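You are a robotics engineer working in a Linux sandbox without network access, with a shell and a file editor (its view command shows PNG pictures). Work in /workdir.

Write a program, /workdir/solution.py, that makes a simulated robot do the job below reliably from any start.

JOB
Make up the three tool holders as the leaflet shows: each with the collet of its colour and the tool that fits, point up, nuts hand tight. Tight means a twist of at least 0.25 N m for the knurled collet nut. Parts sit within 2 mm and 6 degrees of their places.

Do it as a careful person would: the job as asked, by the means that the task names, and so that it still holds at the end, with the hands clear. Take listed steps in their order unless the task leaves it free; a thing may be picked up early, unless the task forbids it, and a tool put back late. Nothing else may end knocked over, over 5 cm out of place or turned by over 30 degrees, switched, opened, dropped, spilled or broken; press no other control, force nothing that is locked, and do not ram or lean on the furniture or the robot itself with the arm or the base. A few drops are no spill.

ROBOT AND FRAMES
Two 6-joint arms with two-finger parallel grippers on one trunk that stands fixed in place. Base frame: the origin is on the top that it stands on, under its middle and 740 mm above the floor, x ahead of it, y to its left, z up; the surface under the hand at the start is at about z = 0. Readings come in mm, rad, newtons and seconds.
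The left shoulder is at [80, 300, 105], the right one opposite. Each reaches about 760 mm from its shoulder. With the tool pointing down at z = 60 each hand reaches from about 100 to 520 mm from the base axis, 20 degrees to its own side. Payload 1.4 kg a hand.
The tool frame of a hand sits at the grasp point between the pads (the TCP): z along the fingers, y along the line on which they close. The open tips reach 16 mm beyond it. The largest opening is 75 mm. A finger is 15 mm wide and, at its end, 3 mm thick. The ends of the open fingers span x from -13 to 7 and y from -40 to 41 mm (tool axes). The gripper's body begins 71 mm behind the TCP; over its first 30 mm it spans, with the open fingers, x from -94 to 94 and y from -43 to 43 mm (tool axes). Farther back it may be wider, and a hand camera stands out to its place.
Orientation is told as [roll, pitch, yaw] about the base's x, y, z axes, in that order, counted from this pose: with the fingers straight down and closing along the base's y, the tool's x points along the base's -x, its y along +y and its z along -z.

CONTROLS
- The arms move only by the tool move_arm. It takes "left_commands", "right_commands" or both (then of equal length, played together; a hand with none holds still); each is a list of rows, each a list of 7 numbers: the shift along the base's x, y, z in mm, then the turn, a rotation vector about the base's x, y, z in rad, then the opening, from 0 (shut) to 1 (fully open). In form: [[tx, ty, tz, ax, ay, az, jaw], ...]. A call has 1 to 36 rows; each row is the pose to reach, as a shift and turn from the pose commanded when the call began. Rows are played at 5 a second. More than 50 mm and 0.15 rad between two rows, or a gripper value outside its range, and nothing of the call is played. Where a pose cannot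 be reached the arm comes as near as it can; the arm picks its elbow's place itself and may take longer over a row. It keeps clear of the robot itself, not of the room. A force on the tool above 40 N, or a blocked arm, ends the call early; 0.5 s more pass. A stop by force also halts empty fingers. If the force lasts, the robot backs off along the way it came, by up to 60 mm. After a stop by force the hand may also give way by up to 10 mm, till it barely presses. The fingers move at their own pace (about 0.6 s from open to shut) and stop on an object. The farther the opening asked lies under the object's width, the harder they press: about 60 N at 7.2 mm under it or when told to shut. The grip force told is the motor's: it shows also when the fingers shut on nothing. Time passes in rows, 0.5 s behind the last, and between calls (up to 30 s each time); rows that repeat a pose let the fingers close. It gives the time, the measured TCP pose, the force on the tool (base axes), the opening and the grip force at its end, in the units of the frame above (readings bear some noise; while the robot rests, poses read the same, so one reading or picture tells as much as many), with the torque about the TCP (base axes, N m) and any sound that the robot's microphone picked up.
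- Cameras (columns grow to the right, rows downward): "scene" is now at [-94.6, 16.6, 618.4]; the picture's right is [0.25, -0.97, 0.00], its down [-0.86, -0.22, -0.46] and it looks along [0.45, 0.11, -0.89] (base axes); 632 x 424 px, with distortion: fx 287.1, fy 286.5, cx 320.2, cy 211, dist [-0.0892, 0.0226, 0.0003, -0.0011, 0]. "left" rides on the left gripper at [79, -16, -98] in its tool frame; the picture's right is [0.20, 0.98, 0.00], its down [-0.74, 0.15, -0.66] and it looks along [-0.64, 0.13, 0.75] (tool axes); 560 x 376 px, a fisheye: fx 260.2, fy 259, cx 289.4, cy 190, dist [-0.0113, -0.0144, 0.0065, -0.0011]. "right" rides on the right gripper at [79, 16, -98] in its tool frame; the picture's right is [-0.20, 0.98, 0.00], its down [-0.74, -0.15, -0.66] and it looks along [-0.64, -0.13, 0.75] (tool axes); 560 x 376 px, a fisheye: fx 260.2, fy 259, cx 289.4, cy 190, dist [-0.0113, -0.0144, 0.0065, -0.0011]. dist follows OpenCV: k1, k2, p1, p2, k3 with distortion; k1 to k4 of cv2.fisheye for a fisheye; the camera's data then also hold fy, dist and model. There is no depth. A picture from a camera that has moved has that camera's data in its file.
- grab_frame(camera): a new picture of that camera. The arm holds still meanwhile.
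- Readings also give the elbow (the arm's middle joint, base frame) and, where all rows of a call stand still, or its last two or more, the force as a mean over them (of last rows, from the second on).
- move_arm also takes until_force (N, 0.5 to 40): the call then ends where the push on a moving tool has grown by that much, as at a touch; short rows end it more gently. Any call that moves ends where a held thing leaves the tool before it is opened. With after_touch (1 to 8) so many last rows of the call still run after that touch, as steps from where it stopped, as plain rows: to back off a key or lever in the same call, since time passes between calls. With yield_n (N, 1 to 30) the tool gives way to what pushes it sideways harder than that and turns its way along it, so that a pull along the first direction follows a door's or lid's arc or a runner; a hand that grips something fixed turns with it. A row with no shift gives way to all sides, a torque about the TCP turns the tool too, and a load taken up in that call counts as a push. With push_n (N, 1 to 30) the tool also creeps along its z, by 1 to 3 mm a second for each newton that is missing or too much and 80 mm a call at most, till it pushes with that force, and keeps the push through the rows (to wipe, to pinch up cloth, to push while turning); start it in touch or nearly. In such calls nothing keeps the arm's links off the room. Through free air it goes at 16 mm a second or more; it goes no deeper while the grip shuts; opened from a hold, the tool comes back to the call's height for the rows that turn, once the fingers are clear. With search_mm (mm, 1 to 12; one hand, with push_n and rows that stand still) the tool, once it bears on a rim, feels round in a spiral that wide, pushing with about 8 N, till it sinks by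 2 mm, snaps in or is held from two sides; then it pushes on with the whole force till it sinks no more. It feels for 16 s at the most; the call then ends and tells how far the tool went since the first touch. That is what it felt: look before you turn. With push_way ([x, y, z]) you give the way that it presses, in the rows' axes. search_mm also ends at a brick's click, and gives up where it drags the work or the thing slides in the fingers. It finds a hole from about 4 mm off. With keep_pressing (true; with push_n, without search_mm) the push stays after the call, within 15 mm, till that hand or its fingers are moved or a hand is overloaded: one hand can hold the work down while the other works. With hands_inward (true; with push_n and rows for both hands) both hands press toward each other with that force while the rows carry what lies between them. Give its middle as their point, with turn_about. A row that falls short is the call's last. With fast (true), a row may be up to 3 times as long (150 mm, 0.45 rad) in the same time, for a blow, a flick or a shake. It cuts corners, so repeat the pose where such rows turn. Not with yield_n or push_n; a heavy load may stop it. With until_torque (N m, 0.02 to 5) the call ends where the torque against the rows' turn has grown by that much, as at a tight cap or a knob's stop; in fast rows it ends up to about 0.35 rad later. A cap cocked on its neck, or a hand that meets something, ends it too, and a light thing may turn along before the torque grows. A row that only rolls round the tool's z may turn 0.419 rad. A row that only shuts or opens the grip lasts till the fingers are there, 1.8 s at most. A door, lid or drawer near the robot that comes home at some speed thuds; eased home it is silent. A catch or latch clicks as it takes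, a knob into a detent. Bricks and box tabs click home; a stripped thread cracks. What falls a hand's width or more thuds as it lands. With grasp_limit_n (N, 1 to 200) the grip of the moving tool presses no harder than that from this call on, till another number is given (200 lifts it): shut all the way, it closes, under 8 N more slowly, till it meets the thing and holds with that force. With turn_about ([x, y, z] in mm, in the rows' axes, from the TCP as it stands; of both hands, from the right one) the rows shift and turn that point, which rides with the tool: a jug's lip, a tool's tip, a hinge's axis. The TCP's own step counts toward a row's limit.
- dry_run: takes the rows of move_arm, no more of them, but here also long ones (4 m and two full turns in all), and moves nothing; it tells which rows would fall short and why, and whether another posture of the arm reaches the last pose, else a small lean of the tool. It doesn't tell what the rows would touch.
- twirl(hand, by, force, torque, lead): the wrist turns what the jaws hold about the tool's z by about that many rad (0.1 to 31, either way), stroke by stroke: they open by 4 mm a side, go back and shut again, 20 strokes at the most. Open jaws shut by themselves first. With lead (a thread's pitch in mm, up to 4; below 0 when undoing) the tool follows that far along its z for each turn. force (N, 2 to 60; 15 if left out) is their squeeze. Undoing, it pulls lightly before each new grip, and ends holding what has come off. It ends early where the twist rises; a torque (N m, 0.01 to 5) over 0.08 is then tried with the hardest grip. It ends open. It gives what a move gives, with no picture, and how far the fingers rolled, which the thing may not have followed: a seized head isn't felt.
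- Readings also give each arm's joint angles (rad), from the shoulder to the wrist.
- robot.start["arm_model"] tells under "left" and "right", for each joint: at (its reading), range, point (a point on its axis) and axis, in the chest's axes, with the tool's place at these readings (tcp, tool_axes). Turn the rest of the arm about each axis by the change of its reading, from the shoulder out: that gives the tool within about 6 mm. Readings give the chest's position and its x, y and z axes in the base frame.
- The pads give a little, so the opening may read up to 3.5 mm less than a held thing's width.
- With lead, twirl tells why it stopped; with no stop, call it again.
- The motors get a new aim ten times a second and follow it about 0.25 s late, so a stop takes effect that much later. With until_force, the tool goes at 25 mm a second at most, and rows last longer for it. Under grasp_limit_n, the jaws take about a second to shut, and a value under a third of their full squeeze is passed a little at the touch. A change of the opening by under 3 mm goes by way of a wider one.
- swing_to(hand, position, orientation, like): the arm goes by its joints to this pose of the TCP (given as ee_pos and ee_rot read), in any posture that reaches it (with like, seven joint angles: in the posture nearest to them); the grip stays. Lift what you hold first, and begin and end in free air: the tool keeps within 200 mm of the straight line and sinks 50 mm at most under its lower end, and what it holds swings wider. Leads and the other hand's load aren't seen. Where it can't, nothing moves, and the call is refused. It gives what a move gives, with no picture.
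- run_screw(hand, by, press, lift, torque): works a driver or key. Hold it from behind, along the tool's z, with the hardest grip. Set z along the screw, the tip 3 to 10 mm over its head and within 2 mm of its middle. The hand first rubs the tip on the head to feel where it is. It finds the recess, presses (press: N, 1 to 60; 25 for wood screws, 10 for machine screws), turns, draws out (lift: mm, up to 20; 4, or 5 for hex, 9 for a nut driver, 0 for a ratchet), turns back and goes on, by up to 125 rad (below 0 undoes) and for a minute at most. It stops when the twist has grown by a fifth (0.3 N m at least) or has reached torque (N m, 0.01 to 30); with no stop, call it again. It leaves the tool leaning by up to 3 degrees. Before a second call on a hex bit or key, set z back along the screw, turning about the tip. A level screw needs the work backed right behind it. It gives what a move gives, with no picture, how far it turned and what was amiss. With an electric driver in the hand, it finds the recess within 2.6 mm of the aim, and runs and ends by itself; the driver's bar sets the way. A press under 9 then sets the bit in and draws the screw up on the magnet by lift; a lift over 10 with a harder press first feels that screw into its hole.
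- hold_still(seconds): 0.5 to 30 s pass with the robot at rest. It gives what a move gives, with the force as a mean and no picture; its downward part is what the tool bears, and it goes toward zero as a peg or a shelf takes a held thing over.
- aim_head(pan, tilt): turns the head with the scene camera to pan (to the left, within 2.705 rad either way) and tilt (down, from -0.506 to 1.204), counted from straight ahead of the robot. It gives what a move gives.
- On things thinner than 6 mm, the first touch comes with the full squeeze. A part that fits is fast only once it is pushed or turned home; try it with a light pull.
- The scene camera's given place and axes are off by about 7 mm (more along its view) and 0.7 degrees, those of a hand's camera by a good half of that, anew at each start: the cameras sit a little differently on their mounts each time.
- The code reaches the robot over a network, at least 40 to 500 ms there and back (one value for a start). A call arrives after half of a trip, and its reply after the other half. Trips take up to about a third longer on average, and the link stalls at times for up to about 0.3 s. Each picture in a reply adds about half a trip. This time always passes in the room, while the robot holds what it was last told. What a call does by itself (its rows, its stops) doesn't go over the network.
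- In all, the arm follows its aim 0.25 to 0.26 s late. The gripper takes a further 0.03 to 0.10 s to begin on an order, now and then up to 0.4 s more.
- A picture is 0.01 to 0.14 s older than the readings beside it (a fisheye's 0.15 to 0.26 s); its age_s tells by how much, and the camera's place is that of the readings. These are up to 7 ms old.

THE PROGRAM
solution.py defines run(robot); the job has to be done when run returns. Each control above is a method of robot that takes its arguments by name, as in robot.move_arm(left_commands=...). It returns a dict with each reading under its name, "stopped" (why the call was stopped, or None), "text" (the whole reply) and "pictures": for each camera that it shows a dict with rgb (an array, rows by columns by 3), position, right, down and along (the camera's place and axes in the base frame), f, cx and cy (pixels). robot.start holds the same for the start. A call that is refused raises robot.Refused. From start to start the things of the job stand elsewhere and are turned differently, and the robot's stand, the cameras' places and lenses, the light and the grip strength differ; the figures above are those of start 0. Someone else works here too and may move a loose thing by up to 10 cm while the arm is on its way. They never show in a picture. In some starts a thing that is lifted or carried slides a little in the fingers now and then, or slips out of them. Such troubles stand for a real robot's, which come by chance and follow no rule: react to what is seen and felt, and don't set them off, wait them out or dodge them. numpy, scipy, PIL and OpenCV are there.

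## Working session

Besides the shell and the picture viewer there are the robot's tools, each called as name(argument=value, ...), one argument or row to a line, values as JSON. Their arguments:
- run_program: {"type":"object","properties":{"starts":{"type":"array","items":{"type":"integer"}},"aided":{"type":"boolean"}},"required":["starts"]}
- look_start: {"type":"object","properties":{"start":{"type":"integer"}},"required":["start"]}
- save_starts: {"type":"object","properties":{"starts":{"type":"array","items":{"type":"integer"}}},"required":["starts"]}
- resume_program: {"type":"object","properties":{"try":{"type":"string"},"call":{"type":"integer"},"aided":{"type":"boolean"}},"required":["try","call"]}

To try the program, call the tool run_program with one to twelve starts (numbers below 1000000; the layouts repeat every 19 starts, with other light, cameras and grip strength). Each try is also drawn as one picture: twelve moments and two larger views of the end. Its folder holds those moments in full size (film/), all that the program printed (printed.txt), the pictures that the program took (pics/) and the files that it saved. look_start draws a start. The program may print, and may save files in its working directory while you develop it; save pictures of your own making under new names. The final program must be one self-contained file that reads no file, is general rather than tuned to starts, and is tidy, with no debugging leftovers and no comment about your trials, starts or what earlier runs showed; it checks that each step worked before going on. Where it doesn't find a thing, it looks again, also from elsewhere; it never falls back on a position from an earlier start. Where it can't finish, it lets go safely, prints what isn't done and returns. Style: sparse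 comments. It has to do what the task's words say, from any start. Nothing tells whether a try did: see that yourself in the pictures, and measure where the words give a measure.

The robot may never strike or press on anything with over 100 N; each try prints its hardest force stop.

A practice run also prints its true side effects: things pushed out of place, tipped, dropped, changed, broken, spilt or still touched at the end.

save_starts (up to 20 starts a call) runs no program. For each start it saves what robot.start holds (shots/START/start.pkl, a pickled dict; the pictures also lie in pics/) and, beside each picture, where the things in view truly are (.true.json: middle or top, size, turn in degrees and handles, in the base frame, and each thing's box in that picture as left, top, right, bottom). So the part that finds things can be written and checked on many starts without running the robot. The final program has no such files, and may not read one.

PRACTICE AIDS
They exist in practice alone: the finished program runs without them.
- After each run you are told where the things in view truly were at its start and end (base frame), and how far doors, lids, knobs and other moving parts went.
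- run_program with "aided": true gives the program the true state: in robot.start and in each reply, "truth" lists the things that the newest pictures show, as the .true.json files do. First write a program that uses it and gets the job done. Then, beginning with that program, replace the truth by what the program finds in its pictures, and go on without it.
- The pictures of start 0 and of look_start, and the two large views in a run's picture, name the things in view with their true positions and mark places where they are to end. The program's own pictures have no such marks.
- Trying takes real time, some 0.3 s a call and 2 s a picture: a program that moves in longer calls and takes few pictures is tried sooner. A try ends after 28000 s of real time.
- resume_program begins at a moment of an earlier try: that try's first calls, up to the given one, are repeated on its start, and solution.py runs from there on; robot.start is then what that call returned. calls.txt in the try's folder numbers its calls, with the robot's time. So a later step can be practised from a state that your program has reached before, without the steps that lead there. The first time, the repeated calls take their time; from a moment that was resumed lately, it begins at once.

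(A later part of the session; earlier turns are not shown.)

```bash
cd /workdir && ls dev runs && cat dev/build.sh && cat src/a_base.py src/b_vision.py src/c_models.py
```

```text
dev:
build.sh
cam.py
common.py
ex1.py
ex2.py
ex3.py
ex4.py
ex_base.py
exlib.py
kin.py
logger.py
m.py
mont.py
posed.py
state.py
sub.py
t_plan.py
t_scene.py

runs:
002_start1
003_start1
004_start1
004_start8
005_start8
006_start8
007_start8
008_start8
009_start8
010_start8
011_start0
011_start13
011_start8
011_start9
#!/bin/bash
cd /workdir; cat src/*.py "$@" dev/logger.py > solution.py; python3 -m py_compile solution.py
"""Makes up three collet holders: collets first, then tools, then nuts, hand tight."""
from functools import cache, cached_property
from itertools import combinations, permutations, product

import cv2
import numpy as np
from scipy.ndimage import maximum_filter
from scipy.optimize import linear_sum_assignment
from scipy.spatial.transform import Rotation

UP = np.array([0., 0., 1.])
DOWN = np.diag([-1., 1., -1.])
HANDS = ('left', 'right')
COLOURS = ('red', 'yellow', 'blue')


def unit(v):
    v = np.asarray(v, float)
    return v / (np.linalg.norm(v, axis=-1, keepdims=True) + 1e-12)


def norm(v):
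    return np.linalg.norm(v, axis=-1)


def rot(v):
    return cv2.Rodrigues(np.array(v, float))[0]


def rotvec(R):
    return Rotation.from_matrix(R).as_rotvec()


def angle(a, b):
    return float(np.arccos(np.clip(unit(a) @ unit(b), -1, 1)))


def swing(a, b):
    """Rotation vector that takes direction a to direction b."""
    return unit(np.cross(a, b)) * angle(a, b)


def wrap(a):
    return (a + np.pi) % (2 * np.pi) - np.pi


def heading(a):
    return np.array([np.cos(a), np.sin(a), 0.])


class Pose:
    def __init__(self, p=(0, 0, 0), R=np.eye(3)):
        self.p, self.R = np.array(p, float), np.array(R, float)

    def __call__(self, X):
        return np.asarray(X, float) @ self.R.T + self.p

    def __matmul__(self, other):
        return Pose(self(other.p), self.R @ other.R)

    @property
    def z(self):
        return self.R[:, 2]

    def inv(self):
        return Pose(-self.p @ self.R, self.R.T)

    def local(self, X):
        return (np.asarray(X, float) - self.p) @ self.R

    def moved(self, shift=(0, 0, 0), turn=(0, 0, 0), about=None):
        R = rot(turn)
        about = self.p if about is None else about
        return Pose(about + R @ (self.p - about) + shift, R @ self.R)

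    def to(self, other):
        return other.p - self.p, rotvec(other.R @ self.R.T)


def axis_pose(p, axis):
    axis = unit(axis)
    side = unit(np.cross(axis, (1, 0, 0) if abs(axis[0]) < .8 else (0, 1, 0)))
    return Pose(p, np.array([np.cross(side, axis), side, axis]).T)


class Picture:
    """A camera frame with its lens; `given` is the camera pose that came with it."""

    def __init__(self, data):
        self.rgb = np.asarray(data['rgb'], np.float32)
        u, _, vt = np.linalg.svd(np.array([data['right'], data['down'], data['along']], float).T)
        self.given = self.pose = Pose(data['position'], u @ vt)
        self.f = np.array([data['f'], data.get('fy', data['f'])])
        self.c = np.array([data['cx'], data['cy']])
        self.k = np.r_[data.get('dist', ()), np.zeros(5)]
        self.fisheye = data.get('model') == 'fisheye'
        h, w = self.rgb.shape[:2]
        self.free = np.zeros((h, w), np.uint8)
        self.free[2:-2, 2:-2] = 1
        if self.fisheye:
            v, u = np.mgrid[:h, :w]
            self.free[np.hypot(u - self.c[0], v - self.c[1]) > 1.05 * self.f[0]] = 0
        self.tone = np.sqrt(self.rgb + 6)

    def lens(self, X):
        k = self.k
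        if self.fisheye:
            r = np.hypot(X[..., 0], X[..., 1]) + 1e-9
            t = np.arctan2(r, X[..., 2])
            s = np.minimum(t, 1.5) ** 2
            d = t * (1 + s * (k[0] + s * (k[1] + s * (k[2] + s * k[3]))))
            return X[..., :2] * (d / r)[..., None] * self.f + self.c
        z = np.maximum(X[..., 2], 1.)
        x, y = X[..., 0] / z, X[..., 1] / z
        s = np.minimum(x * x + y * y, 4.)
        g = 1 + s * (k[0] + s * (k[1] + s * k[4]))
        return np.stack([x * g + 2 * k[2] * x * y + k[3] * (s + 2 * x * x),
                         y * g + 2 * k[3] * x * y + k[2] * (s + 2 * y * y)], -1) * self.f + self.c

    def project(self, X):
        return self.lens(self.pose.local(X))

    def rays(self, uv):
        """Directions in the camera's own axes."""
        uv = np.asarray(uv, float)
        m = (uv - self.c) / self.f
        for _ in range(8):
            if self.fisheye:
                t = norm(m)[..., None]
                X = np.concatenate([unit(m) * np.sin(t), np.cos(t)], -1)
            else:
                X = np.concatenate([m, np.ones_like(m[..., :1])], -1)
            m = m + (uv - self.lens(100 * X)) / self.f
        return unit(X)

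    def on_plane(self, uv, z):
        d = self.rays(uv) @ self.pose.R.T
        return self.pose.p + d * ((z - self.pose.p[2]) / np.minimum(d[..., 2:], -1e-3))

    def shows(self, uv):
        return sample(self.free, uv, cv2.INTER_NEAREST) > 0

    @cached_property
    def slopes(self):
        tone = cv2.GaussianBlur(self.tone, (0, 0), 1.1)
        return [cv2.Sobel(tone, cv2.CV_32F, *d) / 4 * self.free[..., None] for d in ((1, 0), (0, 1))]

    @cached_property
    def tints(self):
        """Maps from 0 to 1 of the colours that matter, all measured against the bench top."""
        uv = self.project(grid(self.pose.p + (350 * np.eye(3)[0] if not self.fisheye else 0), 300, 12))
        log = np.log(self.rgb + 8)
        bench = sample(log, uv)[self.shows(uv)]
        log = log - np.median(bench if len(bench) > 50 else log[self.free > 0], 0)
        light, warm, cool = log.mean(2), log[..., 0] - log[..., 1], log[..., 2] - log[..., 1]
        dull = ramp(warm, .55, .42) * ramp(np.abs(cool), .3, .2)
        return dict(red=ramp(warm, .45, .7) * ramp(cool, -.35, -.2),
                    yellow=ramp(cool, -.22, -.42) * ramp(warm, .1, .2) * ramp(warm, .9, .7),
                    blue=ramp(cool, .26, .38) * ramp(warm, .12, 0),
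                    pale=ramp(light + 2 * warm, .35, .65) * ramp(light, -.1, .1) * dull,
                    dark=ramp(3 * (warm + cool) - .8 * light, .42, .68) * ramp(light, .3, .15) * dull,
                    bench=ramp(np.abs(warm) + np.abs(cool), .16, .08) * ramp(np.abs(light + .15), .75, .55))


def ramp(x, zero, one):
    return np.clip((x - zero) / (one - zero), 0, 1)


def grid(centre, half, step):
    x, y = (np.arange(-h, h + 1e-6, step) for h in np.broadcast_to(half, 2))
    return np.stack(np.meshgrid(x + centre[0], y + centre[1], [0.]), -1)[:, :, 0]


def fill(mask, uv, value=1):
    hull = cv2.convexHull(np.round(8 * np.clip(uv.reshape(-1, 2), -3000, 3000)).astype(np.int32))
    return cv2.fillConvexPoly(mask, hull, value, shift=3)


def grown(mask, by):
    return cv2.dilate(mask.astype(np.uint8), cv2.getStructuringElement(cv2.MORPH_ELLIPSE, (2 * by + 1,) * 2)) > 0


def sample(image, uv, how=cv2.INTER_LINEAR):
    uv = np.asarray(uv)
    flat = np.clip(uv.reshape(-1, 2), -9, 9000).astype(np.float32)
    n = len(flat)
    grid = np.zeros((n // 512 + 1, 512, 2), np.float32)
    grid.reshape(-1, 2)[:n] = flat
    out = cv2.remap(image, grid, None, how, borderMode=cv2.BORDER_REPLICATE)
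    return out.reshape(-1, *image.shape[2:])[:n].reshape(uv.shape[:-1] + image.shape[2:])


class Edges:
    """Points on a model's edges, with their tangents and the number of the edge."""

    def __init__(self, X, T, tag=0):
        self.X = np.asarray(X, float).reshape(-1, 3)
        self.T = np.broadcast_to(T, self.X.shape)
        self.tag = np.broadcast_to(tag, len(self.X))

    def __len__(self):
        return len(self.X)

    def __getitem__(self, keep):
        return Edges(self.X[keep], self.T[keep], self.tag[keep])

    def placed(self, pose):
        return Edges(pose(self.X), self.T @ pose.R.T, self.tag)

    @staticmethod
    def join(parts):
        parts = [Edges([], UP), *parts]
        return Edges(*(np.concatenate([getattr(e, a) for e in parts]) for a in ('X', 'T', 'tag')))

    @staticmethod
    def line(a, b, step, tag=0):
        a, b = np.array(a, float), np.array(b, float)
        n = max(1, int(norm(b - a) / step))
        return Edges(a + (b - a) * (np.arange(n)[:, None] + .5) / n, unit(b - a), tag)

    @staticmethod
    def circle(centre, r, step, tag=0):
        t = np.linspace(0, 2 * np.pi, max(8, int(2 * np.pi * r / step)), endpoint=False)
        c, s = np.cos(t), np.sin(t)
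        return Edges(np.c_[r * c, r * s, 0 * t] + centre, np.c_[-s, c, 0 * t], tag)


class Lathe:
    """A turned part: its (radius, height) profile, and the circles and flanks that show as edges."""

    def __init__(self, profile, circles, flanks):
        self.profile, self.circles, self.flanks = np.array(profile, float), circles, flanks
        self.radius, self.height = self.profile.max(0)
        pairs = np.c_[self.profile[:-1], self.profile[1:]]
        self.cones = pairs[pairs[:, 3] > pairs[:, 1]]

    def edges(self, pose, eye, pixels=2.5):
        e = pose.local(eye)
        step = pixels * norm(e - UP * self.height / 2) / 260
        parts = [Edges.circle(UP * z, r, step, i) for i, (r, z) in enumerate(self.circles)]
        for i, (r0, z0, r1, z1) in enumerate(self.flanks, len(parts)):
            c = (r0 - (r1 - r0) / (z1 - z0) * (z0 - e[2])) / (norm(e[:2]) + 1e-6)
            for side in (-1, 1) if abs(c) < 1 else ():
                out = heading(np.arctan2(e[1], e[0]) + side * np.arccos(c))
                parts.append(Edges.line(*[r0 * out + z0 * UP, r1 * out + z1 * UP][::side], step, i))
        edges = Edges.join(parts).placed(pose)
        return edges[~self.hides(pose, eye, edges.X)]

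    def hides(self, pose, eye, X, grow=-.35):
        X = pose.local(X)
        D = pose.local(eye) - X
        r0, z0, r1, z1 = self.cones.T[:, :, None]
        slope = (r1 - r0) / (z1 - z0)
        dz = np.where(np.abs(D[:, 2]) < 1e-6, 1e-6, D[:, 2])
        ta, tb = (z0 - grow - X[:, 2]) / dz, (z1 + grow - X[:, 2]) / dz
        lo, hi = np.maximum(np.minimum(ta, tb), 0), np.minimum(np.maximum(ta, tb), 1)
        r, dr = r0 + slope * (X[:, 2] - z0) + grow, slope * dz
        a = (D[:, :2] ** 2).sum(1) - dr ** 2
        b = (D[:, :2] * X[:, :2]).sum(1) - r * dr
        c = (X[:, :2] ** 2).sum(1) - r ** 2
        nearest = np.clip(-b / np.maximum(a, 1e-9), lo, hi)
        depth = np.min([(a * t + 2 * b) * t + c for t in (lo, hi, nearest)], 0)
        return ((lo < hi) & (depth < 0)).any(0)

    def distance(self, pose, X):
        X = pose.local(X)
        r0, z0, r1, z1 = self.cones.T[:, :, None]
        out, over = norm(X[:, :2]) - np.maximum(r0, r1), np.maximum(z0 - X[:, 2], X[:, 2] - z1)
        return (np.hypot(np.maximum(out, 0), np.maximum(over, 0)) + np.minimum(np.maximum(out, over), 0)).min(0)

    def pieces(self, above=-1):
        """Convex pieces, each as a cloud of points."""
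        ring = Edges.circle(0 * UP, 1, .35).X
        return [np.r_[ring * r0 + UP * z0, ring * r1 + UP * z1] for r0, z0, r1, z1 in self.cones if z0 >= above]


class Prism:
    """A convex (x, z) section, counter-clockwise, drawn out to both sides along y."""

    def __init__(self, section, half, holes=()):
        self.section, self.half, self.holes = np.array(section, float), half, holes
        run = unit(np.roll(self.section, -1, 0) - self.section)
        self.normals = np.r_[np.c_[run[:, 1], 0 * run[:, 0], -run[:, 0]], [(0, 1, 0), (0, -1, 0)]]
        self.offsets = np.r_[(self.normals[:-2, ::2] * self.section).sum(1), half, half]
        self.radius, self.height = np.hypot(half, np.abs(self.section[:, 0]).max()), self.section[:, 1].max()

    def edges(self, pose, eye):
        step = norm(eye - pose.p) / 90
        ends = [[(x, y, z) for x, z in self.section] for y in (-self.half, self.half)]
        parts = [Edges.line(a, b, step, 0) for a, b in zip(*ends)]
        parts += [Edges.line(end[i], end[i - 1], step, 1) for end in ends for i in range(len(end))]
        parts += [Edges.circle((0, y, self.height), r, .7 * step, 2) for y, r in self.holes]
        edges = Edges.join(parts).placed(pose)
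        return edges[~self.hides(pose, eye, edges.X)]

    def hides(self, pose, eye, X, grow=-.35):
        start = pose.local(X) @ self.normals.T - self.offsets - grow
        rate = pose.local(eye) @ self.normals.T - self.offsets - grow - start
        t = -start / np.where(np.abs(rate) < 1e-9, 1e-9, rate)
        return np.where(rate < 0, t, 0).max(1).clip(0) < np.where(rate >= 0, t, 1).min(1).clip(None, 1)

    def distance(self, pose, X):
        d = pose.local(X) @ self.normals.T - self.offsets
        a, b = d[:, :-2].max(1), d[:, -2:].max(1)
        return np.hypot(np.maximum(a, 0), np.maximum(b, 0)) + np.minimum(np.maximum(a, b), 0)

    def pieces(self):
        cuts = np.linspace(-self.half, self.half, 7)
        return [np.array([(x, y, z) for x, z in self.section for y in pair]) for pair in zip(cuts, cuts[1:])]


def box(width, length, height, holes=()):
    x = width / 2
    return Prism([(-x, 0), (x, 0), (x, height), (-x, height)], length / 2, holes)


def screen(pic, edges):
    """Pixels and normals of edges that are given in the camera's axes."""
    uv = pic.lens(edges.X)
    t = unit(pic.lens(edges.X + .2 * edges.T) - uv)
    return uv, np.c_[t[:, 1], -t[:, 0]]


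def contrast(pic, uv, normal, offsets):
    """Change of tone across an edge at each offset along its normal."""
    along = np.c_[-normal[:, 1], normal[:, 0]]
    at = uv[:, None] + normal[:, None] * offsets[None, :, None]
    total = 0
    for side in (-.7, .7):
        base = at + side * along[:, None]
        total = total + sample(pic.tone, base + .6 * normal[:, None]) - sample(pic.tone, base - .6 * normal[:, None])
    return total / 2


def strength(change):
    grey = change @ np.float32([.3, .55, .15])
    return np.sqrt(grey ** 2 + .7 * ((change - grey[..., None]) ** 2).sum(-1))


def snap(pic, uv, normal, reach):
    """Offset of the likeliest image edge along each normal, and the trust in it."""
    offsets = np.arange(-int(2 * reach) - 1, int(2 * reach) + 2) * .5
    s = strength(contrast(pic, uv, normal, offsets))
    peak = (s[:, 1:-1] >= s[:, :-2]) & (s[:, 1:-1] > s[:, 2:])
    merit = peak * np.minimum(s[:, 1:-1], 1.5 + .2 * s[:, 1:-1]) * np.exp(-(offsets[1:-1] / reach) ** 2)
    i, j = np.arange(len(uv)), merit.argmax(1) + 1
    a, b, c = s[i, j - 1], s[i, j], s[i, j + 1]
    found = offsets[j] + np.clip(.25 * (c - a) / np.maximum(2 * b - a - c, 1e-6), -.25, .25)
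    return found, np.clip((b - .15) / .6, 0, 1) * peak.any(1)


class Fit:
    """Slides a model onto a picture's edges.

    `place(x)` gives the model's pose in the camera's axes for parameters x that are scaled to
    a prior of 0 +- 1; `outline(x)` gives its visible edges in the model's own axes.
    """

    def __init__(self, pic, place, outline, x, reaches):
        self.x = x = np.array(x, float)
        self.score, self.count, self.info = 0., 0, np.zeros((len(x), len(x)))
        self.edges, self.hits = Edges.join([]), np.zeros(0)
        for reach in reaches:
            edges = outline(x)
            uv, normal = screen(pic, edges.placed(place(x)))
            keep = pic.shows(uv)
            if keep.sum() < 12:
                return
            edges, uv, normal = edges[keep], uv[keep], normal[keep]
            miss, trust = snap(pic, uv, normal, reach)
            J = np.array([((pic.lens(place(x + d)(edges.X)) - uv) * normal).sum(1)
                          for d in 1e-3 * np.eye(len(x))]).T / 1e-3
            step = np.zeros(len(x))
            for spread in (reach, reach / 2, reach / 3.5, reach / 3.5):
                w = trust / (1 + ((miss - J @ step) / spread) ** 2) ** 2
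                self.info = J.T @ (J * w[:, None])
                step = np.linalg.solve(self.info + np.eye(len(x)), J.T @ (w * miss) - x)
            self.x = x = x + step
        self.edges, self.miss, self.trust = edges, miss - J @ step, trust
        self.hits = trust * np.exp(-(self.miss / .8) ** 2)
        self.score, self.count = self.hits.mean(), self.hits.sum()

    def share(self, *tags):
        """The score of some of the edges alone."""
        chosen = np.isin(self.edges.tag, tags)
        return self.hits[chosen].sum() / (chosen.sum() + 1)


def seeds(pic, place, edges, n, most):
    """Parameters within the prior that lay the edges well on the picture, by a coarse search."""
    uv, normal = screen(pic, edges.placed(place(np.zeros(n))))
    keep = np.flatnonzero(pic.shows(uv))
    keep = keep[::len(keep) // 200 + 1]
    if len(keep) < 12:
        return [np.zeros(n)]
    X, uv, normal = edges.X[keep], uv[keep], normal[keep].astype(np.float32)
    J = np.array([pic.lens(place(d)(X)) - uv for d in 1e-3 * np.eye(n)]) / 1e-3
    ways, pixels, _ = np.linalg.svd((J * normal).sum(-1) / np.sqrt(len(X)), full_matrices=False)
    counts = np.minimum(2.2 * pixels[:3], (22, 22, 7)).astype(int)
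    steps = np.stack(np.meshgrid(*(np.arange(-c, c + 1) * 2.5 / (c + .5) for c in counts)), -1)
    x = steps @ ways[:, :3].T
    at = uv + np.tensordot(x, J, 1)
    (sx, sy), nx, ny = (sample(slope, at) for slope in pic.slopes), normal[:, :1], normal[:, 1:]
    merit = np.clip(strength(sx * nx + sy * ny) - 1.5 * strength(sy * nx - sx * ny), 0, .8).sum(-1)
    merit = merit * (1 - .01 * norm(steps) ** 2)
    top = (merit == maximum_filter(merit, 3)) & (merit >= .75 * merit.max())
    return list(x[top][np.argsort(-merit[top])[:most]])


def best_fit(pic, place, outline, n, most=3, reaches=(3, 2.5, 2, 1.5, 1.5)):
    starts = seeds(pic, place, outline(np.zeros(n)), n, most)
    return max((Fit(pic, place, outline, x, reaches) for x in starts), key=lambda fit: fit.count - .5 * fit.x @ fit.x)


HOLDER = Lathe([(28.7, 12), (28.7, 43), (23, 45), (23, 49.5), (19, 53), (19, 55), (23, 58.7), (23, 63.7),
                (15.8, 63.7), (15.8, 99), (15, 100.1)],
               [(15, 100.1), (12.4, 100.1), (15.8, 86.8), (15.8, 76.9), (15.8, 63.7), (23, 63.7), (23, 58.7),
                (23, 49.5), (28.7, 43), (28.7, 12)],
               [(15.8, 64, 15.8, 99), (28.7, 13, 28.7, 42)])
NUT = Lathe([(20.8, 0), (20.8, 17.7), (18.6, 22)], [(20.8, 1.2), (21, 17.7), (18.6, 22), (10.1, 22), (16.3, 0)],
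            [(20.7, 1, 20.7, 17)])
SHANKS = dict(red=(4., 66.), yellow=(5., 74.), blue=(6., 83.))
COLLETS = {c: Lathe([(9.3, 0), (12.1, 23), (12.8, 24.5), (12.8, 30), (10.4, 30), (10.4, 34)],
                    [(9.3, .8), (12.7, 25.8), (12.9, 30), (10.4, 33.8), (r + .4, 34)],
                    [(12.8, 25, 12.8, 30), (9.7, 1, 12.1, 23)])
           for c, (r, _) in SHANKS.items()}
TOOLS = {c: Lathe([(r, 0), (r, h)], [(r, 0), (r, h)], [(r, 1, r, h / 2), (r, h / 2, r, h - 1)])
         for c, (r, h) in SHANKS.items()}
# Heights of a part's lower end: where it meets the opening that takes it, and where it comes to rest.
MOUTHS = dict(collet=100., tool=111., nut=100.)
SEATS = dict(collet=77., tool=77., nut=95.)
NUT_HOME, THREAD_PITCH = 89., 1.5
PLATE = box(80, 320, 12)
LUG = box(16, 18, 42)
COLLET_BLOCK = box(55.5, 169.5, 18, [(y, 12) for y in (-56, 0, 56)])
TOOL_BLOCK = box(55.5, 169.5, 26)
TOOL_SLOTS = [np.array([0., y, 4.]) for y in (-56, 0, 56)]
LEAFLET = Prism([(0, 0), (193, 0), (141, 265)], 210)
POST_FOOT = Lathe([(58, 0), (58, 15), (44, 15), (44, 50)], [], [])
POST = Lathe([(34, 0), (34, 330)], [], [])
ARM_FOOT = Lathe([(52, 0), (52, 150)], [], [])
ARM_PLATE = box(84, 204, 3)
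# Sections of a finger in the tool frame: z, near x, far x, inner y, outer y.
FINGER = np.array([(16, 7.2, -4.7, 0, 2.8), (-9.7, 7.1, -26.1, .7, 7.4), (-20, 7.4, -36.1, 1.6, 11.2),
                   (-35, 7.4, -48.3, 2.2, 17.5), (-48, 6.8, -62, 3, 23.4), (-55, 6.8, -75, 3, 24),
                   (-68, 6.8, -75, 3, 24)])


def finger_corners(gap):
    z, near, far, inner, outer = FINGER.T
    return np.array([np.stack([np.c_[x, side * (y + gap / 2), z] for x, y in
                               ((near, inner), (near, outer), (far, outer), (far, inner))], 1) for side in (-1, 1)])


def gripper_mask(pic, mount, gap):
    mask = np.zeros_like(pic.free)
    for uv in pic.lens(mount.local(finger_corners(gap))):
        for i in range(len(uv) - 1):
            fill(mask, uv[i:i + 2])
    for y in np.linspace(-1, .75, 8) * (gap / 2 + 26):
        body = [(x, y + dy, z) for x in (8, -95) for dy in (0, gap / 8 + 7) for z in (-59, -130)]
        fill(mask, pic.lens(mount.local(body)))
    return mask


def finger_edges(pic, mount, gap):
    parts = []
    for c in finger_corners(gap):
        parts += [Edges.line(c[i, j], c[i + 1, j], 1.5) for j, n in ((0, 1), (1, 4), (3, 2)) for i in range(n)]
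        parts += [Edges.line(c[0, 0], c[0, 3], 1), Edges.line(c[0, 0], c[0, 1], .4)[2:-2]]
    edges = Edges.join(parts)
    uv, normal = screen(pic, edges.placed(mount.inv()))
    mask = gripper_mask(pic, mount, gap)
    return edges[sample(mask, uv + 2 * normal, cv2.INTER_NEAREST) != sample(mask, uv - 2 * normal, cv2.INTER_NEAREST)]


def holder_poses(fixture):
    return [fixture @ Pose((0, y, 0)) for y in (100, 0, -100)]


def fixture_edges(fixture, eye):
    step = norm(eye - fixture.p) / 80
    corners = np.array([(1, 1, 1), (-1, 1, 1), (-1, -1, 1), (1, -1, 1)])
    plate = corners * (39.6, 158.8, 12)
    parts = [Edges.line(plate[i], plate[i - 1], step, 20) for i in range(4)]
    parts += [Edges.circle(c, 5.9, .7 * step, 21) for c in corners * (26.9, 146.9, 12.4)]
    parts = [Edges.join(parts).placed(fixture)]
    label = [Edges.line(UP * 18.5 - 28.9 * heading(a), UP * 36.9 - 28.9 * heading(a), .7 * step, 22)
             for a in (-.58, .58)]
    label += [e[e.X[:, 0] < -24.5] for e in (Edges.circle(UP * z, 28.9, .7 * step, 22) for z in (18.5, 36.9))]
    for pose in holder_poses(fixture):
        parts += [HOLDER.edges(pose, eye, 3), Edges.join(label).placed(pose)]
    edges = Edges.join(parts)
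    for pose in holder_poses(fixture):
        edges = edges[~HOLDER.hides(pose, eye, edges.X)]
    return edges
```

```bash
cd /workdir && cat src/f_scene.py src/g_plan.py
```

```text
class Thing:
    def __init__(self, name, shape, pose=None):
        self.name, self.shape, self.pose = name, shape, pose


class Part(Thing):
    """A collet, tool or nut. `holder` is set while it sits on one."""

    def __init__(self, kind, colour=None):
        shape = NUT if kind == 'nut' else (COLLETS if kind == 'collet' else TOOLS)[colour]
        super().__init__(kind if colour is None else f'{kind} for the {colour} holder', shape)
        self.kind, self.colour, self.width = kind, colour, 2 * shape.radius
        self.tint = colour if kind == 'collet' else dict(red='yellow', blue='pale').get(colour, 'dark')
        self.holder = self.last = None

    def lose(self):
        self.last, self.pose, self.holder = self.pose or self.last, None, None

    @property
    def middle(self):
        return self.pose(UP * self.shape.height / 2)


class Sighting:
    """A shape fitted to a picture, from a first pose and within the given freedoms (6 by n)."""

    def __init__(self, pic, shape, pose, freedoms, others=(), pivot=None):
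        eye, view = pic.pose.p, pic.pose.inv()
        placed = lambda x: pose.moved(*(freedoms @ x).reshape(2, 3), pivot)
        others = [t for t in others if norm(np.cross(unit(pose.p - eye), t.pose(UP * t.shape.height / 2) - eye))
                  < t.shape.radius + t.shape.height / 2 + shape.radius + shape.height]

        def outline(x):
            edges = shape.edges(placed(x), eye)
            for thing in others:
                edges = edges[~thing.shape.hides(thing.pose, eye, edges.X, .3)]
            return edges.placed(placed(x).inv())

        self.fit = best_fit(pic, lambda x: view @ placed(x), outline, freedoms.shape[1])
        self.pose, self.score = placed(self.fit.x), self.fit.score


def on_bench(shift, turn=0., rise=2.):
    return np.diag([shift, shift, rise, .004, .004, turn])


def silhouette(pic, pose, pieces):
    mask = np.zeros_like(pic.free)
    for piece in pieces:
        X = pic.pose.local(pose(piece))
        if (X[:, 2] > 5).any():
            fill(mask, pic.lens(X[X[:, 2] > 5]))
    return mask


def paint(pic, part, pose, clear):
    """How well a part's colour fills its outline, and how much of it shows just outside."""
    inside = silhouette(pic, pose, part.shape.pieces(24 if part.kind == 'collet' else -1)) > 0
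    width = int(np.sqrt(inside.sum()) / 10) + 1
    around = grown(inside, 2 * width + 1) & ~grown(inside, width) & clear
    tint = pic.tints[part.tint]
    return tint[inside & clear].sum() / ((inside & clear).sum() + 3), tint[around].sum() / (around.sum() + 3)


def peaks(score, floor, apart, most):
    score, found = score.copy(), []
    while len(found) < most and score.max() > floor:
        i, j = np.unravel_index(score.argmax(), score.shape)
        found.append((i, j))
        score[max(i - apart, 0):i + apart + 1, max(j - apart, 0):j + apart + 1] = floor
    return found


def standing_out(layer, known, inner, outer):
    """Mean of a top view under one stencil less its mean under another, where it is known."""
    spread = lambda image, k: cv2.filter2D(image.astype(np.float32), -1, k.astype(np.float32), borderType=0)
    means = [spread(layer * known, k) / (spread(known, k) + .12 * k.sum()) for k in (inner, outer)]
    return 1.12 * (means[0] - means[1])


class Scene:
    """What is known of the bench."""

    CENTRE, HALF = (310, 0), (400, 850)

    def __init__(self, arms):
        self.arms, self.fixture = arms, None
        self.fixed = [Thing('post', POST_FOOT, Pose()), Thing('post', POST, Pose(R=rot((0, -.44, 0))))]
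        self.feet = {arm: Thing('arm', ARM_FOOT, Pose(arm.base * (1, 1, 0))) for arm in arms}
        self.fixed += [Thing('arm plate', ARM_PLATE, foot.pose) for foot in self.feet.values()]
        self.holders = {}
        self.leaflet = Thing('leaflet', LEAFLET)
        self.tool_block, self.collet_block = Thing('tool block', TOOL_BLOCK), Thing('collet block', COLLET_BLOCK)
        self.collets, self.tools = ({c: Part(kind, c) for c in COLOURS} for kind in ('collet', 'tool'))
        self.nuts = [Part('nut') for _ in COLOURS]

    @property
    def parts(self):
        return [*self.collets.values(), *self.tools.values(), *self.nuts]

    def things(self, *but):
        everything = [*self.fixed, *self.feet.values(), *self.holders.values(), self.leaflet, self.tool_block,
                      self.collet_block, *self.parts]
        return [t for t in everything if t.pose is not None and t not in but]

    def clear_of(self, pic, things):
        mask = np.zeros_like(pic.free)
        for thing in things:
            mask |= silhouette(pic, thing.pose, thing.shape.pieces())
        return (pic.free > 0) & ~grown(mask, 2)

    def hide_arms(self, pic, arms):
        for arm in arms:
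            X, r = arm.body(arm.q, arm.gap)
            X = pic.pose.local(X)
            ahead = X[:, 2] > .3 * norm(X)
            X, r = X[ahead], r[ahead] + np.where((r[ahead] < 50) & (not arm.views), 22, 6)
            sizes = norm(pic.lens(X + r[:, None] * unit(np.cross(X, UP))) - pic.lens(X))
            for (u, v), size in zip(pic.lens(X), sizes):
                cv2.circle(pic.free, (int(u), int(v)), int(size) + 1, 0, -1)

    def spots(self, pic, tint, radius, heights, clear, centre, half):
        """Places where something round of that colour seems to be."""
        step = max(2., radius / 7)
        places = grid(centre, half, step)
        pixels = [pic.project(places + UP * z) for z in heights]
        seen = [sample(clear.astype(np.uint8), uv, cv2.INTER_NEAREST) > 0 for uv in pixels]
        layer = np.min([np.where(s, sample(pic.tints[tint], uv), 1) for s, uv in zip(seen, pixels)], 0)
        n = int(1.6 * radius / step) + 1
        r = norm(grid((0, 0), n * step, step))
        score = standing_out(layer, np.any(seen, 0), r < radius, (r > radius + 3) & (r < n * step))
        return [places[ij] for ij in peaks(score, .25, int(1.5 * radius / step), 10)]

    def slabs(self, pic, height, inner, outer, angles, clear, centre, half, most):
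        """Poses at which a pale patch matches stencils, given as (x from, x to, half length)."""
        places = grid(centre, half, 5)
        uv = pic.project(places + UP * height)
        layer, known = sample(pic.tints['pale'], uv), sample(clear.astype(np.uint8), uv, cv2.INTER_NEAREST)
        cells, scores = grid((0, 0), 5 * (int(np.hypot(outer[0], outer[2]) / 5) + 1), 5), []
        for a in angles:
            x, y, _ = np.moveaxis(cells @ rot(UP * a), -1, 0)
            within = [(x > x0) & (x < x1) & (np.abs(y) < h) for x0, x1, h in (inner, outer)]
            scores.append(standing_out(layer, known, within[0], within[1] & ~within[0]))
        best = np.argmax(scores, 0)
        return [Pose(places[ij], rot(UP * angles[best[ij]])) for ij in peaks(np.max(scores, 0), .4, 10, most)]

    def find_fixture(self, pic):
        bands = [self.spots(pic, c, 10, (70,), pic.free > 0, self.CENTRE, self.HALF) for c in COLOURS]
        bands = [(p + 14 * unit((p - pic.pose.p) * (1, 1, 0)), i) for i, spots in enumerate(bands) for p in spots]
        guesses = []
        for (a, i), (b, j) in combinations(bands, 2):
            apart, turn = norm(a - b), np.arctan((b - a)[0] / ((a - b)[1] + 1e-9))
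            middles = [a, b] if abs(apart - 100) < 16 else [(a + b) / 2] if abs(apart - 200) < 18 else []
            guesses += [Pose(middle, rot(UP * turn)) for middle in middles if i != j]
        given, best = pic.pose, 100
        for guess in guesses:
            placed = lambda x: guess.moved(x[:3] * 8, UP * x[3] * .03)
            fit = best_fit(pic, lambda x: given.inv() @ placed(x),
                           lambda x: fixture_edges(Pose(), placed(x).local(given.p)), 4)
            ring = Edges.circle(70 * UP, 16.5, 3).X
            ring = ring[ring[:, 0] < -8]
            seen = np.array([[sample(pic.tints[c], pic.project(pose(ring))).mean() for c in COLOURS]
                             for pose in holder_poses(placed(fit.x))])
            order = max(permutations(range(3)), key=lambda order: seen[range(3), order].sum())
            if fit.score > .58 and fit.count > best and np.median(seen[range(3), order]) > .25:
                best, found, colours = fit.count, placed(fit.x), [COLOURS[i] for i in order]
        if best == 100:
            return False
        self.fixture = Pose(found.p * (1, 1, 0), found.R)
        poses = holder_poses(self.fixture)
        self.holders = {c: Thing(f'{c} holder', HOLDER, pose) for c, pose in zip(colours, poses)}
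        self.fixed += [Thing('plate', PLATE, self.fixture)] + [Thing('lug', LUG, p @ Pose((34, 0, 0))) for p in poses]
        return True

    def register(self, pic, doubt, extra=()):
        """Corrects a picture's pose by the fixture; gives the result's covariance if it worked."""
        guess, wide = pic.pose, np.sqrt(np.trace(doubt[3:, 3:]))
        others = [t for t in self.things() if isinstance(t, Part) or t is self.tool_block] + list(extra)
        root = 1.5 * np.linalg.cholesky(doubt)
        camera = lambda x: guess.moved(*(root @ x).reshape(2, 3))

        def outline(x):
            eye = camera(x).p
            edges = fixture_edges(self.fixture, eye)
            for thing in others:
                edges = edges[~thing.shape.hides(thing.pose, eye, edges.X, 1)]
            return edges

        effort = (4, (7, 6, 5, 4, 3, 2, 1.5, 1.5)) if wide > .03 else (1, (4, 3, 2, 1.5, 1.5))
        fit = best_fit(pic, lambda x: camera(x).inv(), outline, 6, *effort)
        pic.fit = fit
        if fit.score > .45 and fit.count > 80:
            pic.pose = camera(fit.x)
            return root @ np.linalg.inv(fit.info / 4 + .05 * np.eye(6)) @ root.T

    def find_leaflet(self, pic):
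        guesses = self.slabs(pic, 0, (0, 25, 210), (-25, 25, 235), np.arange(-1.2, 1.2, .05), pic.free > 0,
                             self.CENTRE, self.HALF, 3)
        fits = [Sighting(pic, LEAFLET, g, on_bench(15, .04, 4)) for g in guesses]
        fits = [f for f in fits if f.score > .5 and f.fit.count > 40]
        if fits:
            self.leaflet.pose = max(fits, key=lambda f: f.fit.count).pose

    def slot_tints(self, pic, block):
        """For each slot of a tool block at that pose, how much it looks like each tool."""
        seen = []
        for slot in TOOL_SLOTS:
            uv = pic.project(block(slot + UP * np.arange(28., 62, 2)[:, None]))
            seen.append([(sample(pic.tints[t.tint], uv) * pic.shows(uv)).mean() for t in self.tools.values()])
        return np.array(seen)

    def find_blocks(self, pic, centre=CENTRE, half=HALF):
        others = self.things(self.tool_block, self.collet_block, *self.tools.values())
        clear = self.clear_of(pic, [t for t in others if not isinstance(t, Part)])
        guesses = self.slabs(pic, 18, (-28, 28, 85), (-48, 48, 107), np.arange(-1.55, 1.6, .1), clear, centre, half, 4)
        fits = [Sighting(pic, shape, guess, on_bench(8, .06), others)
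                for guess in guesses for shape in (TOOL_BLOCK, COLLET_BLOCK)]
        full, empty = (sorted((f for f in some if min(f.fit.share(0), f.fit.share(1)) > .45 and f.fit.count > 30),
                              key=lambda f: -f.fit.count) for some in (fits[::2], fits[1::2]))
        empty = [f for f in empty if f.fit.share(2) > .6]
        if empty:
            self.collet_block.pose = empty[0].pose
        full = [f for f in full if not empty or norm(f.pose.p - empty[0].pose.p) > 70]
        return bool(full) and self.set_tool_block(pic, full[0].pose)

    def set_tool_block(self, pic, pose):
        before = self.tool_block.pose
        if before is None:
            seen = self.slot_tints(pic, pose)
            order = max(permutations(range(3)), key=lambda order: seen[order, range(3)] @ (2, 1, .2))
            if seen[order[0], 0] < .3 or seen[order[1], 1] < .3:
                return False
            for tool, slot in zip(self.tools.values(), order):
                tool.pose = pose @ Pose(TOOL_SLOTS[slot])
        else:
            if pose.R[:, 0] @ before.R[:, 0] < 0:
                pose = pose.moved(turn=UP * np.pi)
            for tool in filter(self.in_block, self.tools.values()):
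                tool.pose = pose @ before.inv() @ tool.pose
        self.tool_block.pose = pose
        return True

    def in_block(self, part):
        block = self.tool_block.pose
        return (part.kind == 'tool' and part.pose is not None and part.pose.z[2] > .9
                and min(norm(block(TOOL_SLOTS) - part.pose.p)) < 6)

    def sightings(self, pic, part, centre=CENTRE, half=HALF):
        """Where parts like this one show on the bench, the best first."""
        others = self.things(*(p for p in self.parts if p.shape is part.shape and p.holder is None))
        alike = [t for t in others if t in self.holders.values() or getattr(t, 'tint', None) == part.tint]
        clear = self.clear_of(pic, others if part.tint == 'dark' else alike)
        radius, heights = (20, (3, 19)) if part.kind == 'nut' else (12, (27, 32))
        found = []
        for place in self.spots(pic, part.tint, radius, heights, clear, centre, half):
            seen = Sighting(pic, part.shape, Pose(place), on_bench(5), others)
            inside, outside = paint(pic, part, seen.pose, clear)
            uv = pic.project(Edges.circle(place, 45, 6).X)
            bench = sample(pic.tints['bench'], uv)[sample(clear.astype(np.uint8), uv, cv2.INTER_NEAREST) > 0]
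            room = min(t.shape.distance(t.pose, [seen.pose(10 * UP)])[0] for t in others)
            seen.merit = seen.score + inside - outside
            seen.why = np.array([seen.score, inside, outside, bench.sum() / (len(bench) + 1), room, seen.fit.count])
            if seen.score > .45 and inside - outside > .45 and bench.sum() > .3 * len(bench) + 1 and room > 4:
                found.append(seen)
        found.sort(key=lambda seen: -seen.merit)
        return [s for i, s in enumerate(found) if all(norm(s.pose.p - t.pose.p) > 30 for t in found[:i])]

    def forget(self, part):
        if self.in_block(part):
            self.tool_block.unsure = True
        else:
            part.lose()

    def free_places(self, part, near):
        """Open places on the bench, the best first."""
        places = grid(near, 240, 20)
        points = places.reshape(-1, 3)
        room = np.min([t.shape.distance(t.pose, points + 10 * UP) for t in self.things(part)], 0)
        merit = np.where((room > 45) & (points[:, 0] > 90), np.minimum(room, 90) - .25 * norm(points - near), -999)
        return [places[ij] for ij in peaks(merit.reshape(places.shape[:2]), -999, 3, 8)]

    def loose(self, parts):
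        return [p for p in parts if p.holder is None and all(p is not arm.held for arm in self.arms)]

    def notice(self, pic, centre=CENTRE, half=HALF):
        """Updates the places of the loose things from a picture, and gives the parts that it shows."""
        shown = list(filter(self.in_block, self.tools.values())) if self.find_blocks(pic, centre, half) else []
        for group in [*([c] for c in self.collets.values()), self.nuts]:
            loose = self.loose(group)
            found = self.sightings(pic, loose[0], centre, half)[:len(loose)] if loose else []
            apart = np.array([[150 if p.pose is None else norm(s.pose.p - p.pose.p) for s in found] for p in loose])
            for i, j in zip(*linear_sum_assignment(np.sqrt(apart))) if found else ():
                if apart[i, j] <= 150 or len(loose) == len(found):
                    loose[i].pose = found[j].pose
                    shown.append(loose[i])
        return shown


SPINS = np.radians(np.arange(-180, 180, 12))


def stance(arm, yaw, radius, height, pitch=0.):
    place = arm.base * (1, 1, 0) + radius * heading(yaw) + height * UP
    return arm.solve(Pose(place, rot(yaw * UP) @ rot((0, -pitch, 0)) @ DOWN))


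def hold_of(part, tilt):
    """Pose of a part in the tool frame, when the fingers meet its axis at an angle."""
    R = DOWN @ rot((0, tilt, 0))
    pad = np.array([-3., 0, 4] if part.kind == 'nut' else [-1., 0, 8])
    lowest = (([(7.2, 0, 16), (-4.7, 0, 16)] - pad) @ R[:, 2]).min()
    tips = dict(nut=3.5, collet=18.5, tool=part.shape.height - 22)[part.kind]
    return Pose(pad - (tips - lowest) * R[:, 2], R)


def hand_at(place, spin, hold):
    return place @ Pose(R=rot(spin * UP)) @ hold.inv()


class Room:
    """The free space of one arm, while the other one is at rest."""

    def __init__(self, scene, arm, gap, skip=()):
        self.arm, self.gap = arm, gap
        self.things = scene.things(scene.feet[arm], arm.held, *skip)
        self.centres = np.array([t.pose(UP * t.shape.height / 2) for t in self.things])
        self.sizes = np.array([np.hypot(t.shape.radius, t.shape.height / 2) for t in self.things])
        other, = (a for a in scene.arms if a is not arm)
        self.other = other.body(other.rest, other.gap)
        self.load = np.zeros((0, 4))

    def at(self, q):
        """Least distance to anything; the fingertips may come nearer than the rest."""
        X, r = self.arm.body(q, self.gap)
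        hand = r < 50
        shoulder, elbow = self.arm.skeleton(q)[:2]
        own = np.r_[np.linspace(shoulder, elbow, 6)[:4], [self.arm.base * (1, 1, .4)]]
        least = (norm(X[hand, None] - own) - r[hand, None]).min() - 49
        r = r + np.clip(.4 * (r - 6), 0, 5)
        least = min(least, 4 * (X[:, 2] - r).min())
        X, r = np.r_[X, self.arm.real(q)(self.load[:, :3])], np.r_[r, self.load[:, 3]]
        least = min(least, (norm(X[:, None] - self.other[0]) - r[:, None] - self.other[1]).min() - 10, 60)
        bounds = (norm(X[:, None] - self.centres) - r[:, None]).min(0) - self.sizes
        for i in np.argsort(bounds):
            if bounds[i] < least:
                thing = self.things[i]
                least = min(least, (thing.shape.distance(thing.pose, X) - r).min())
        return least

    def cost(self, poses):
        """How awkward it is to take these poses one after another; infinite if the arm can't."""
        qs = []
        for pose in poses:
            qs.append(self.arm.solve(pose))
            if self.arm.slack(qs[-1]) < .04 or abs(qs[-1][4]) > 1.2:
                return np.inf
        room = min(map(self.at, qs))
        if room < 1:
            return np.inf
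        slack, side, roll = min(map(self.arm.slack, qs)), *np.abs(qs).max(0)[4:]
        return 3 * ramp(room, 20, 0) ** 2 + 1.5 * ramp(slack, .2, .04) ** 2 + .5 * side ** 2 + .1 * roll ** 2

    def vantage(self, point, distance, dislike, margin):
        """Motor angles from which the hand's camera has a good view of a point."""
        arm, options = self.arm, []
        for spin, pitch, far in product(SPINS, (0, .2, .45, .7), (.85, 1, 1.25, 1.6, 2.2)):
            R = rot(spin * UP) @ rot((0, -pitch, 0)) @ DOWN
            eye = point - far * distance * R @ (-.39, 0, .92)
            q = arm.solve(Pose(eye - R @ (79, 0, -98), R))
            if arm.slack(q) > .04 and abs(q[4]) < 1.1:
                options.append((2 * abs(np.log(far)) + .2 * q[4] ** 2 + .05 * q[5] ** 2 + dislike(q, eye), q, eye))
        screens = [t for t in self.things if t.shape.distance(t.pose, [point])[0] > 15]
        for _, q, eye in sorted(options, key=lambda option: option[0]):
            if self.at(q) > margin and not any(t.shape.hides(t.pose, eye, [point], 8)[0] for t in screens):
                return q
        raise Trouble('there is no place to look from')

    def route(self, start, end, margin):
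        """Motor angles along a free way between two postures; a load is kept upright if it can be."""
        arm = self.arm

        def upright(q):
            pose = arm.real(q)
            return arm.solve(pose.moved(turn=swing((pose @ arm.hold).z, UP)))

        manners = [(np.copy, margin, 300), (np.copy, margin / 2, 600)]
        if arm.held:
            shape = arm.held.shape
            heights = np.linspace(min(shape.radius, 11), shape.height - min(shape.radius, 11), 6)
            self.load = np.c_[arm.hold(heights[:, None] * UP), np.full(6, 1.1 * shape.radius)]
            if max(angle((arm.real(q) @ arm.hold).z, UP) for q in (start, end)) < .12:
                manners.insert(0, (upright, .8 * margin, 200))
        for manner in manners:
            if path := self.connect(start, end, *manner):
                return path
        raise Trouble('there is no free way for the arm')

    def connect(self, start, end, posture, margin, tries):
        arm, ends = self.arm, [(q, self.at(q) - 2) for q in (start, end)]
        span = lambda a, b: norm((b - a) * arm.LEVERS)
        steps = lambda a, b: np.linspace(a, b, int(span(a, b) / 18) + 2)[1:]
        slack = min(.02, arm.slack(start) - .01)

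        def allowed(q):
            return arm.slack(q) > slack and self.at(q) > min(margin, *(room + .12 * span(q, e) for e, room in ends))

        free = lambda a, b: all(allowed(posture(q)) for q in [*steps(a, b)[::-4], *steps(a, b)])
        chance, high = np.random.default_rng(0), stance(arm, 0, 250, 260, .75)
        trees, whole = ([[start]], [[end]]), [start, end] if free(start, end) else None
        for i in range(tries):
            if whole:
                return [posture(q) for a, b in zip(whole, whole[1:]) for q in steps(a, b)][:-1] + [end]
            mine, theirs = trees[i % 2], trees[1 - i % 2]
            path = mine[0 if i < 12 else chance.integers(len(mine))]
            q = path[-1] + (high - path[-1]) * (0, 1, 1, 1, 1, 1) * ((i // 2 + 1) / 6 if i < 12 else chance.random())
            q = posture(q + chance.normal(size=6) * (.3, .25, .3, .3, .2, .6) * (i >= 12) * chance.random())
            if free(path[-1], q):
                mine.append(path + [q])
                for back in sorted(theirs, key=lambda back: span(back[-1], q))[:3]:
                    if not whole and free(q, back[-1]):
                        whole = (mine[-1] + back[::-1])[::-1 if i % 2 else 1]
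```

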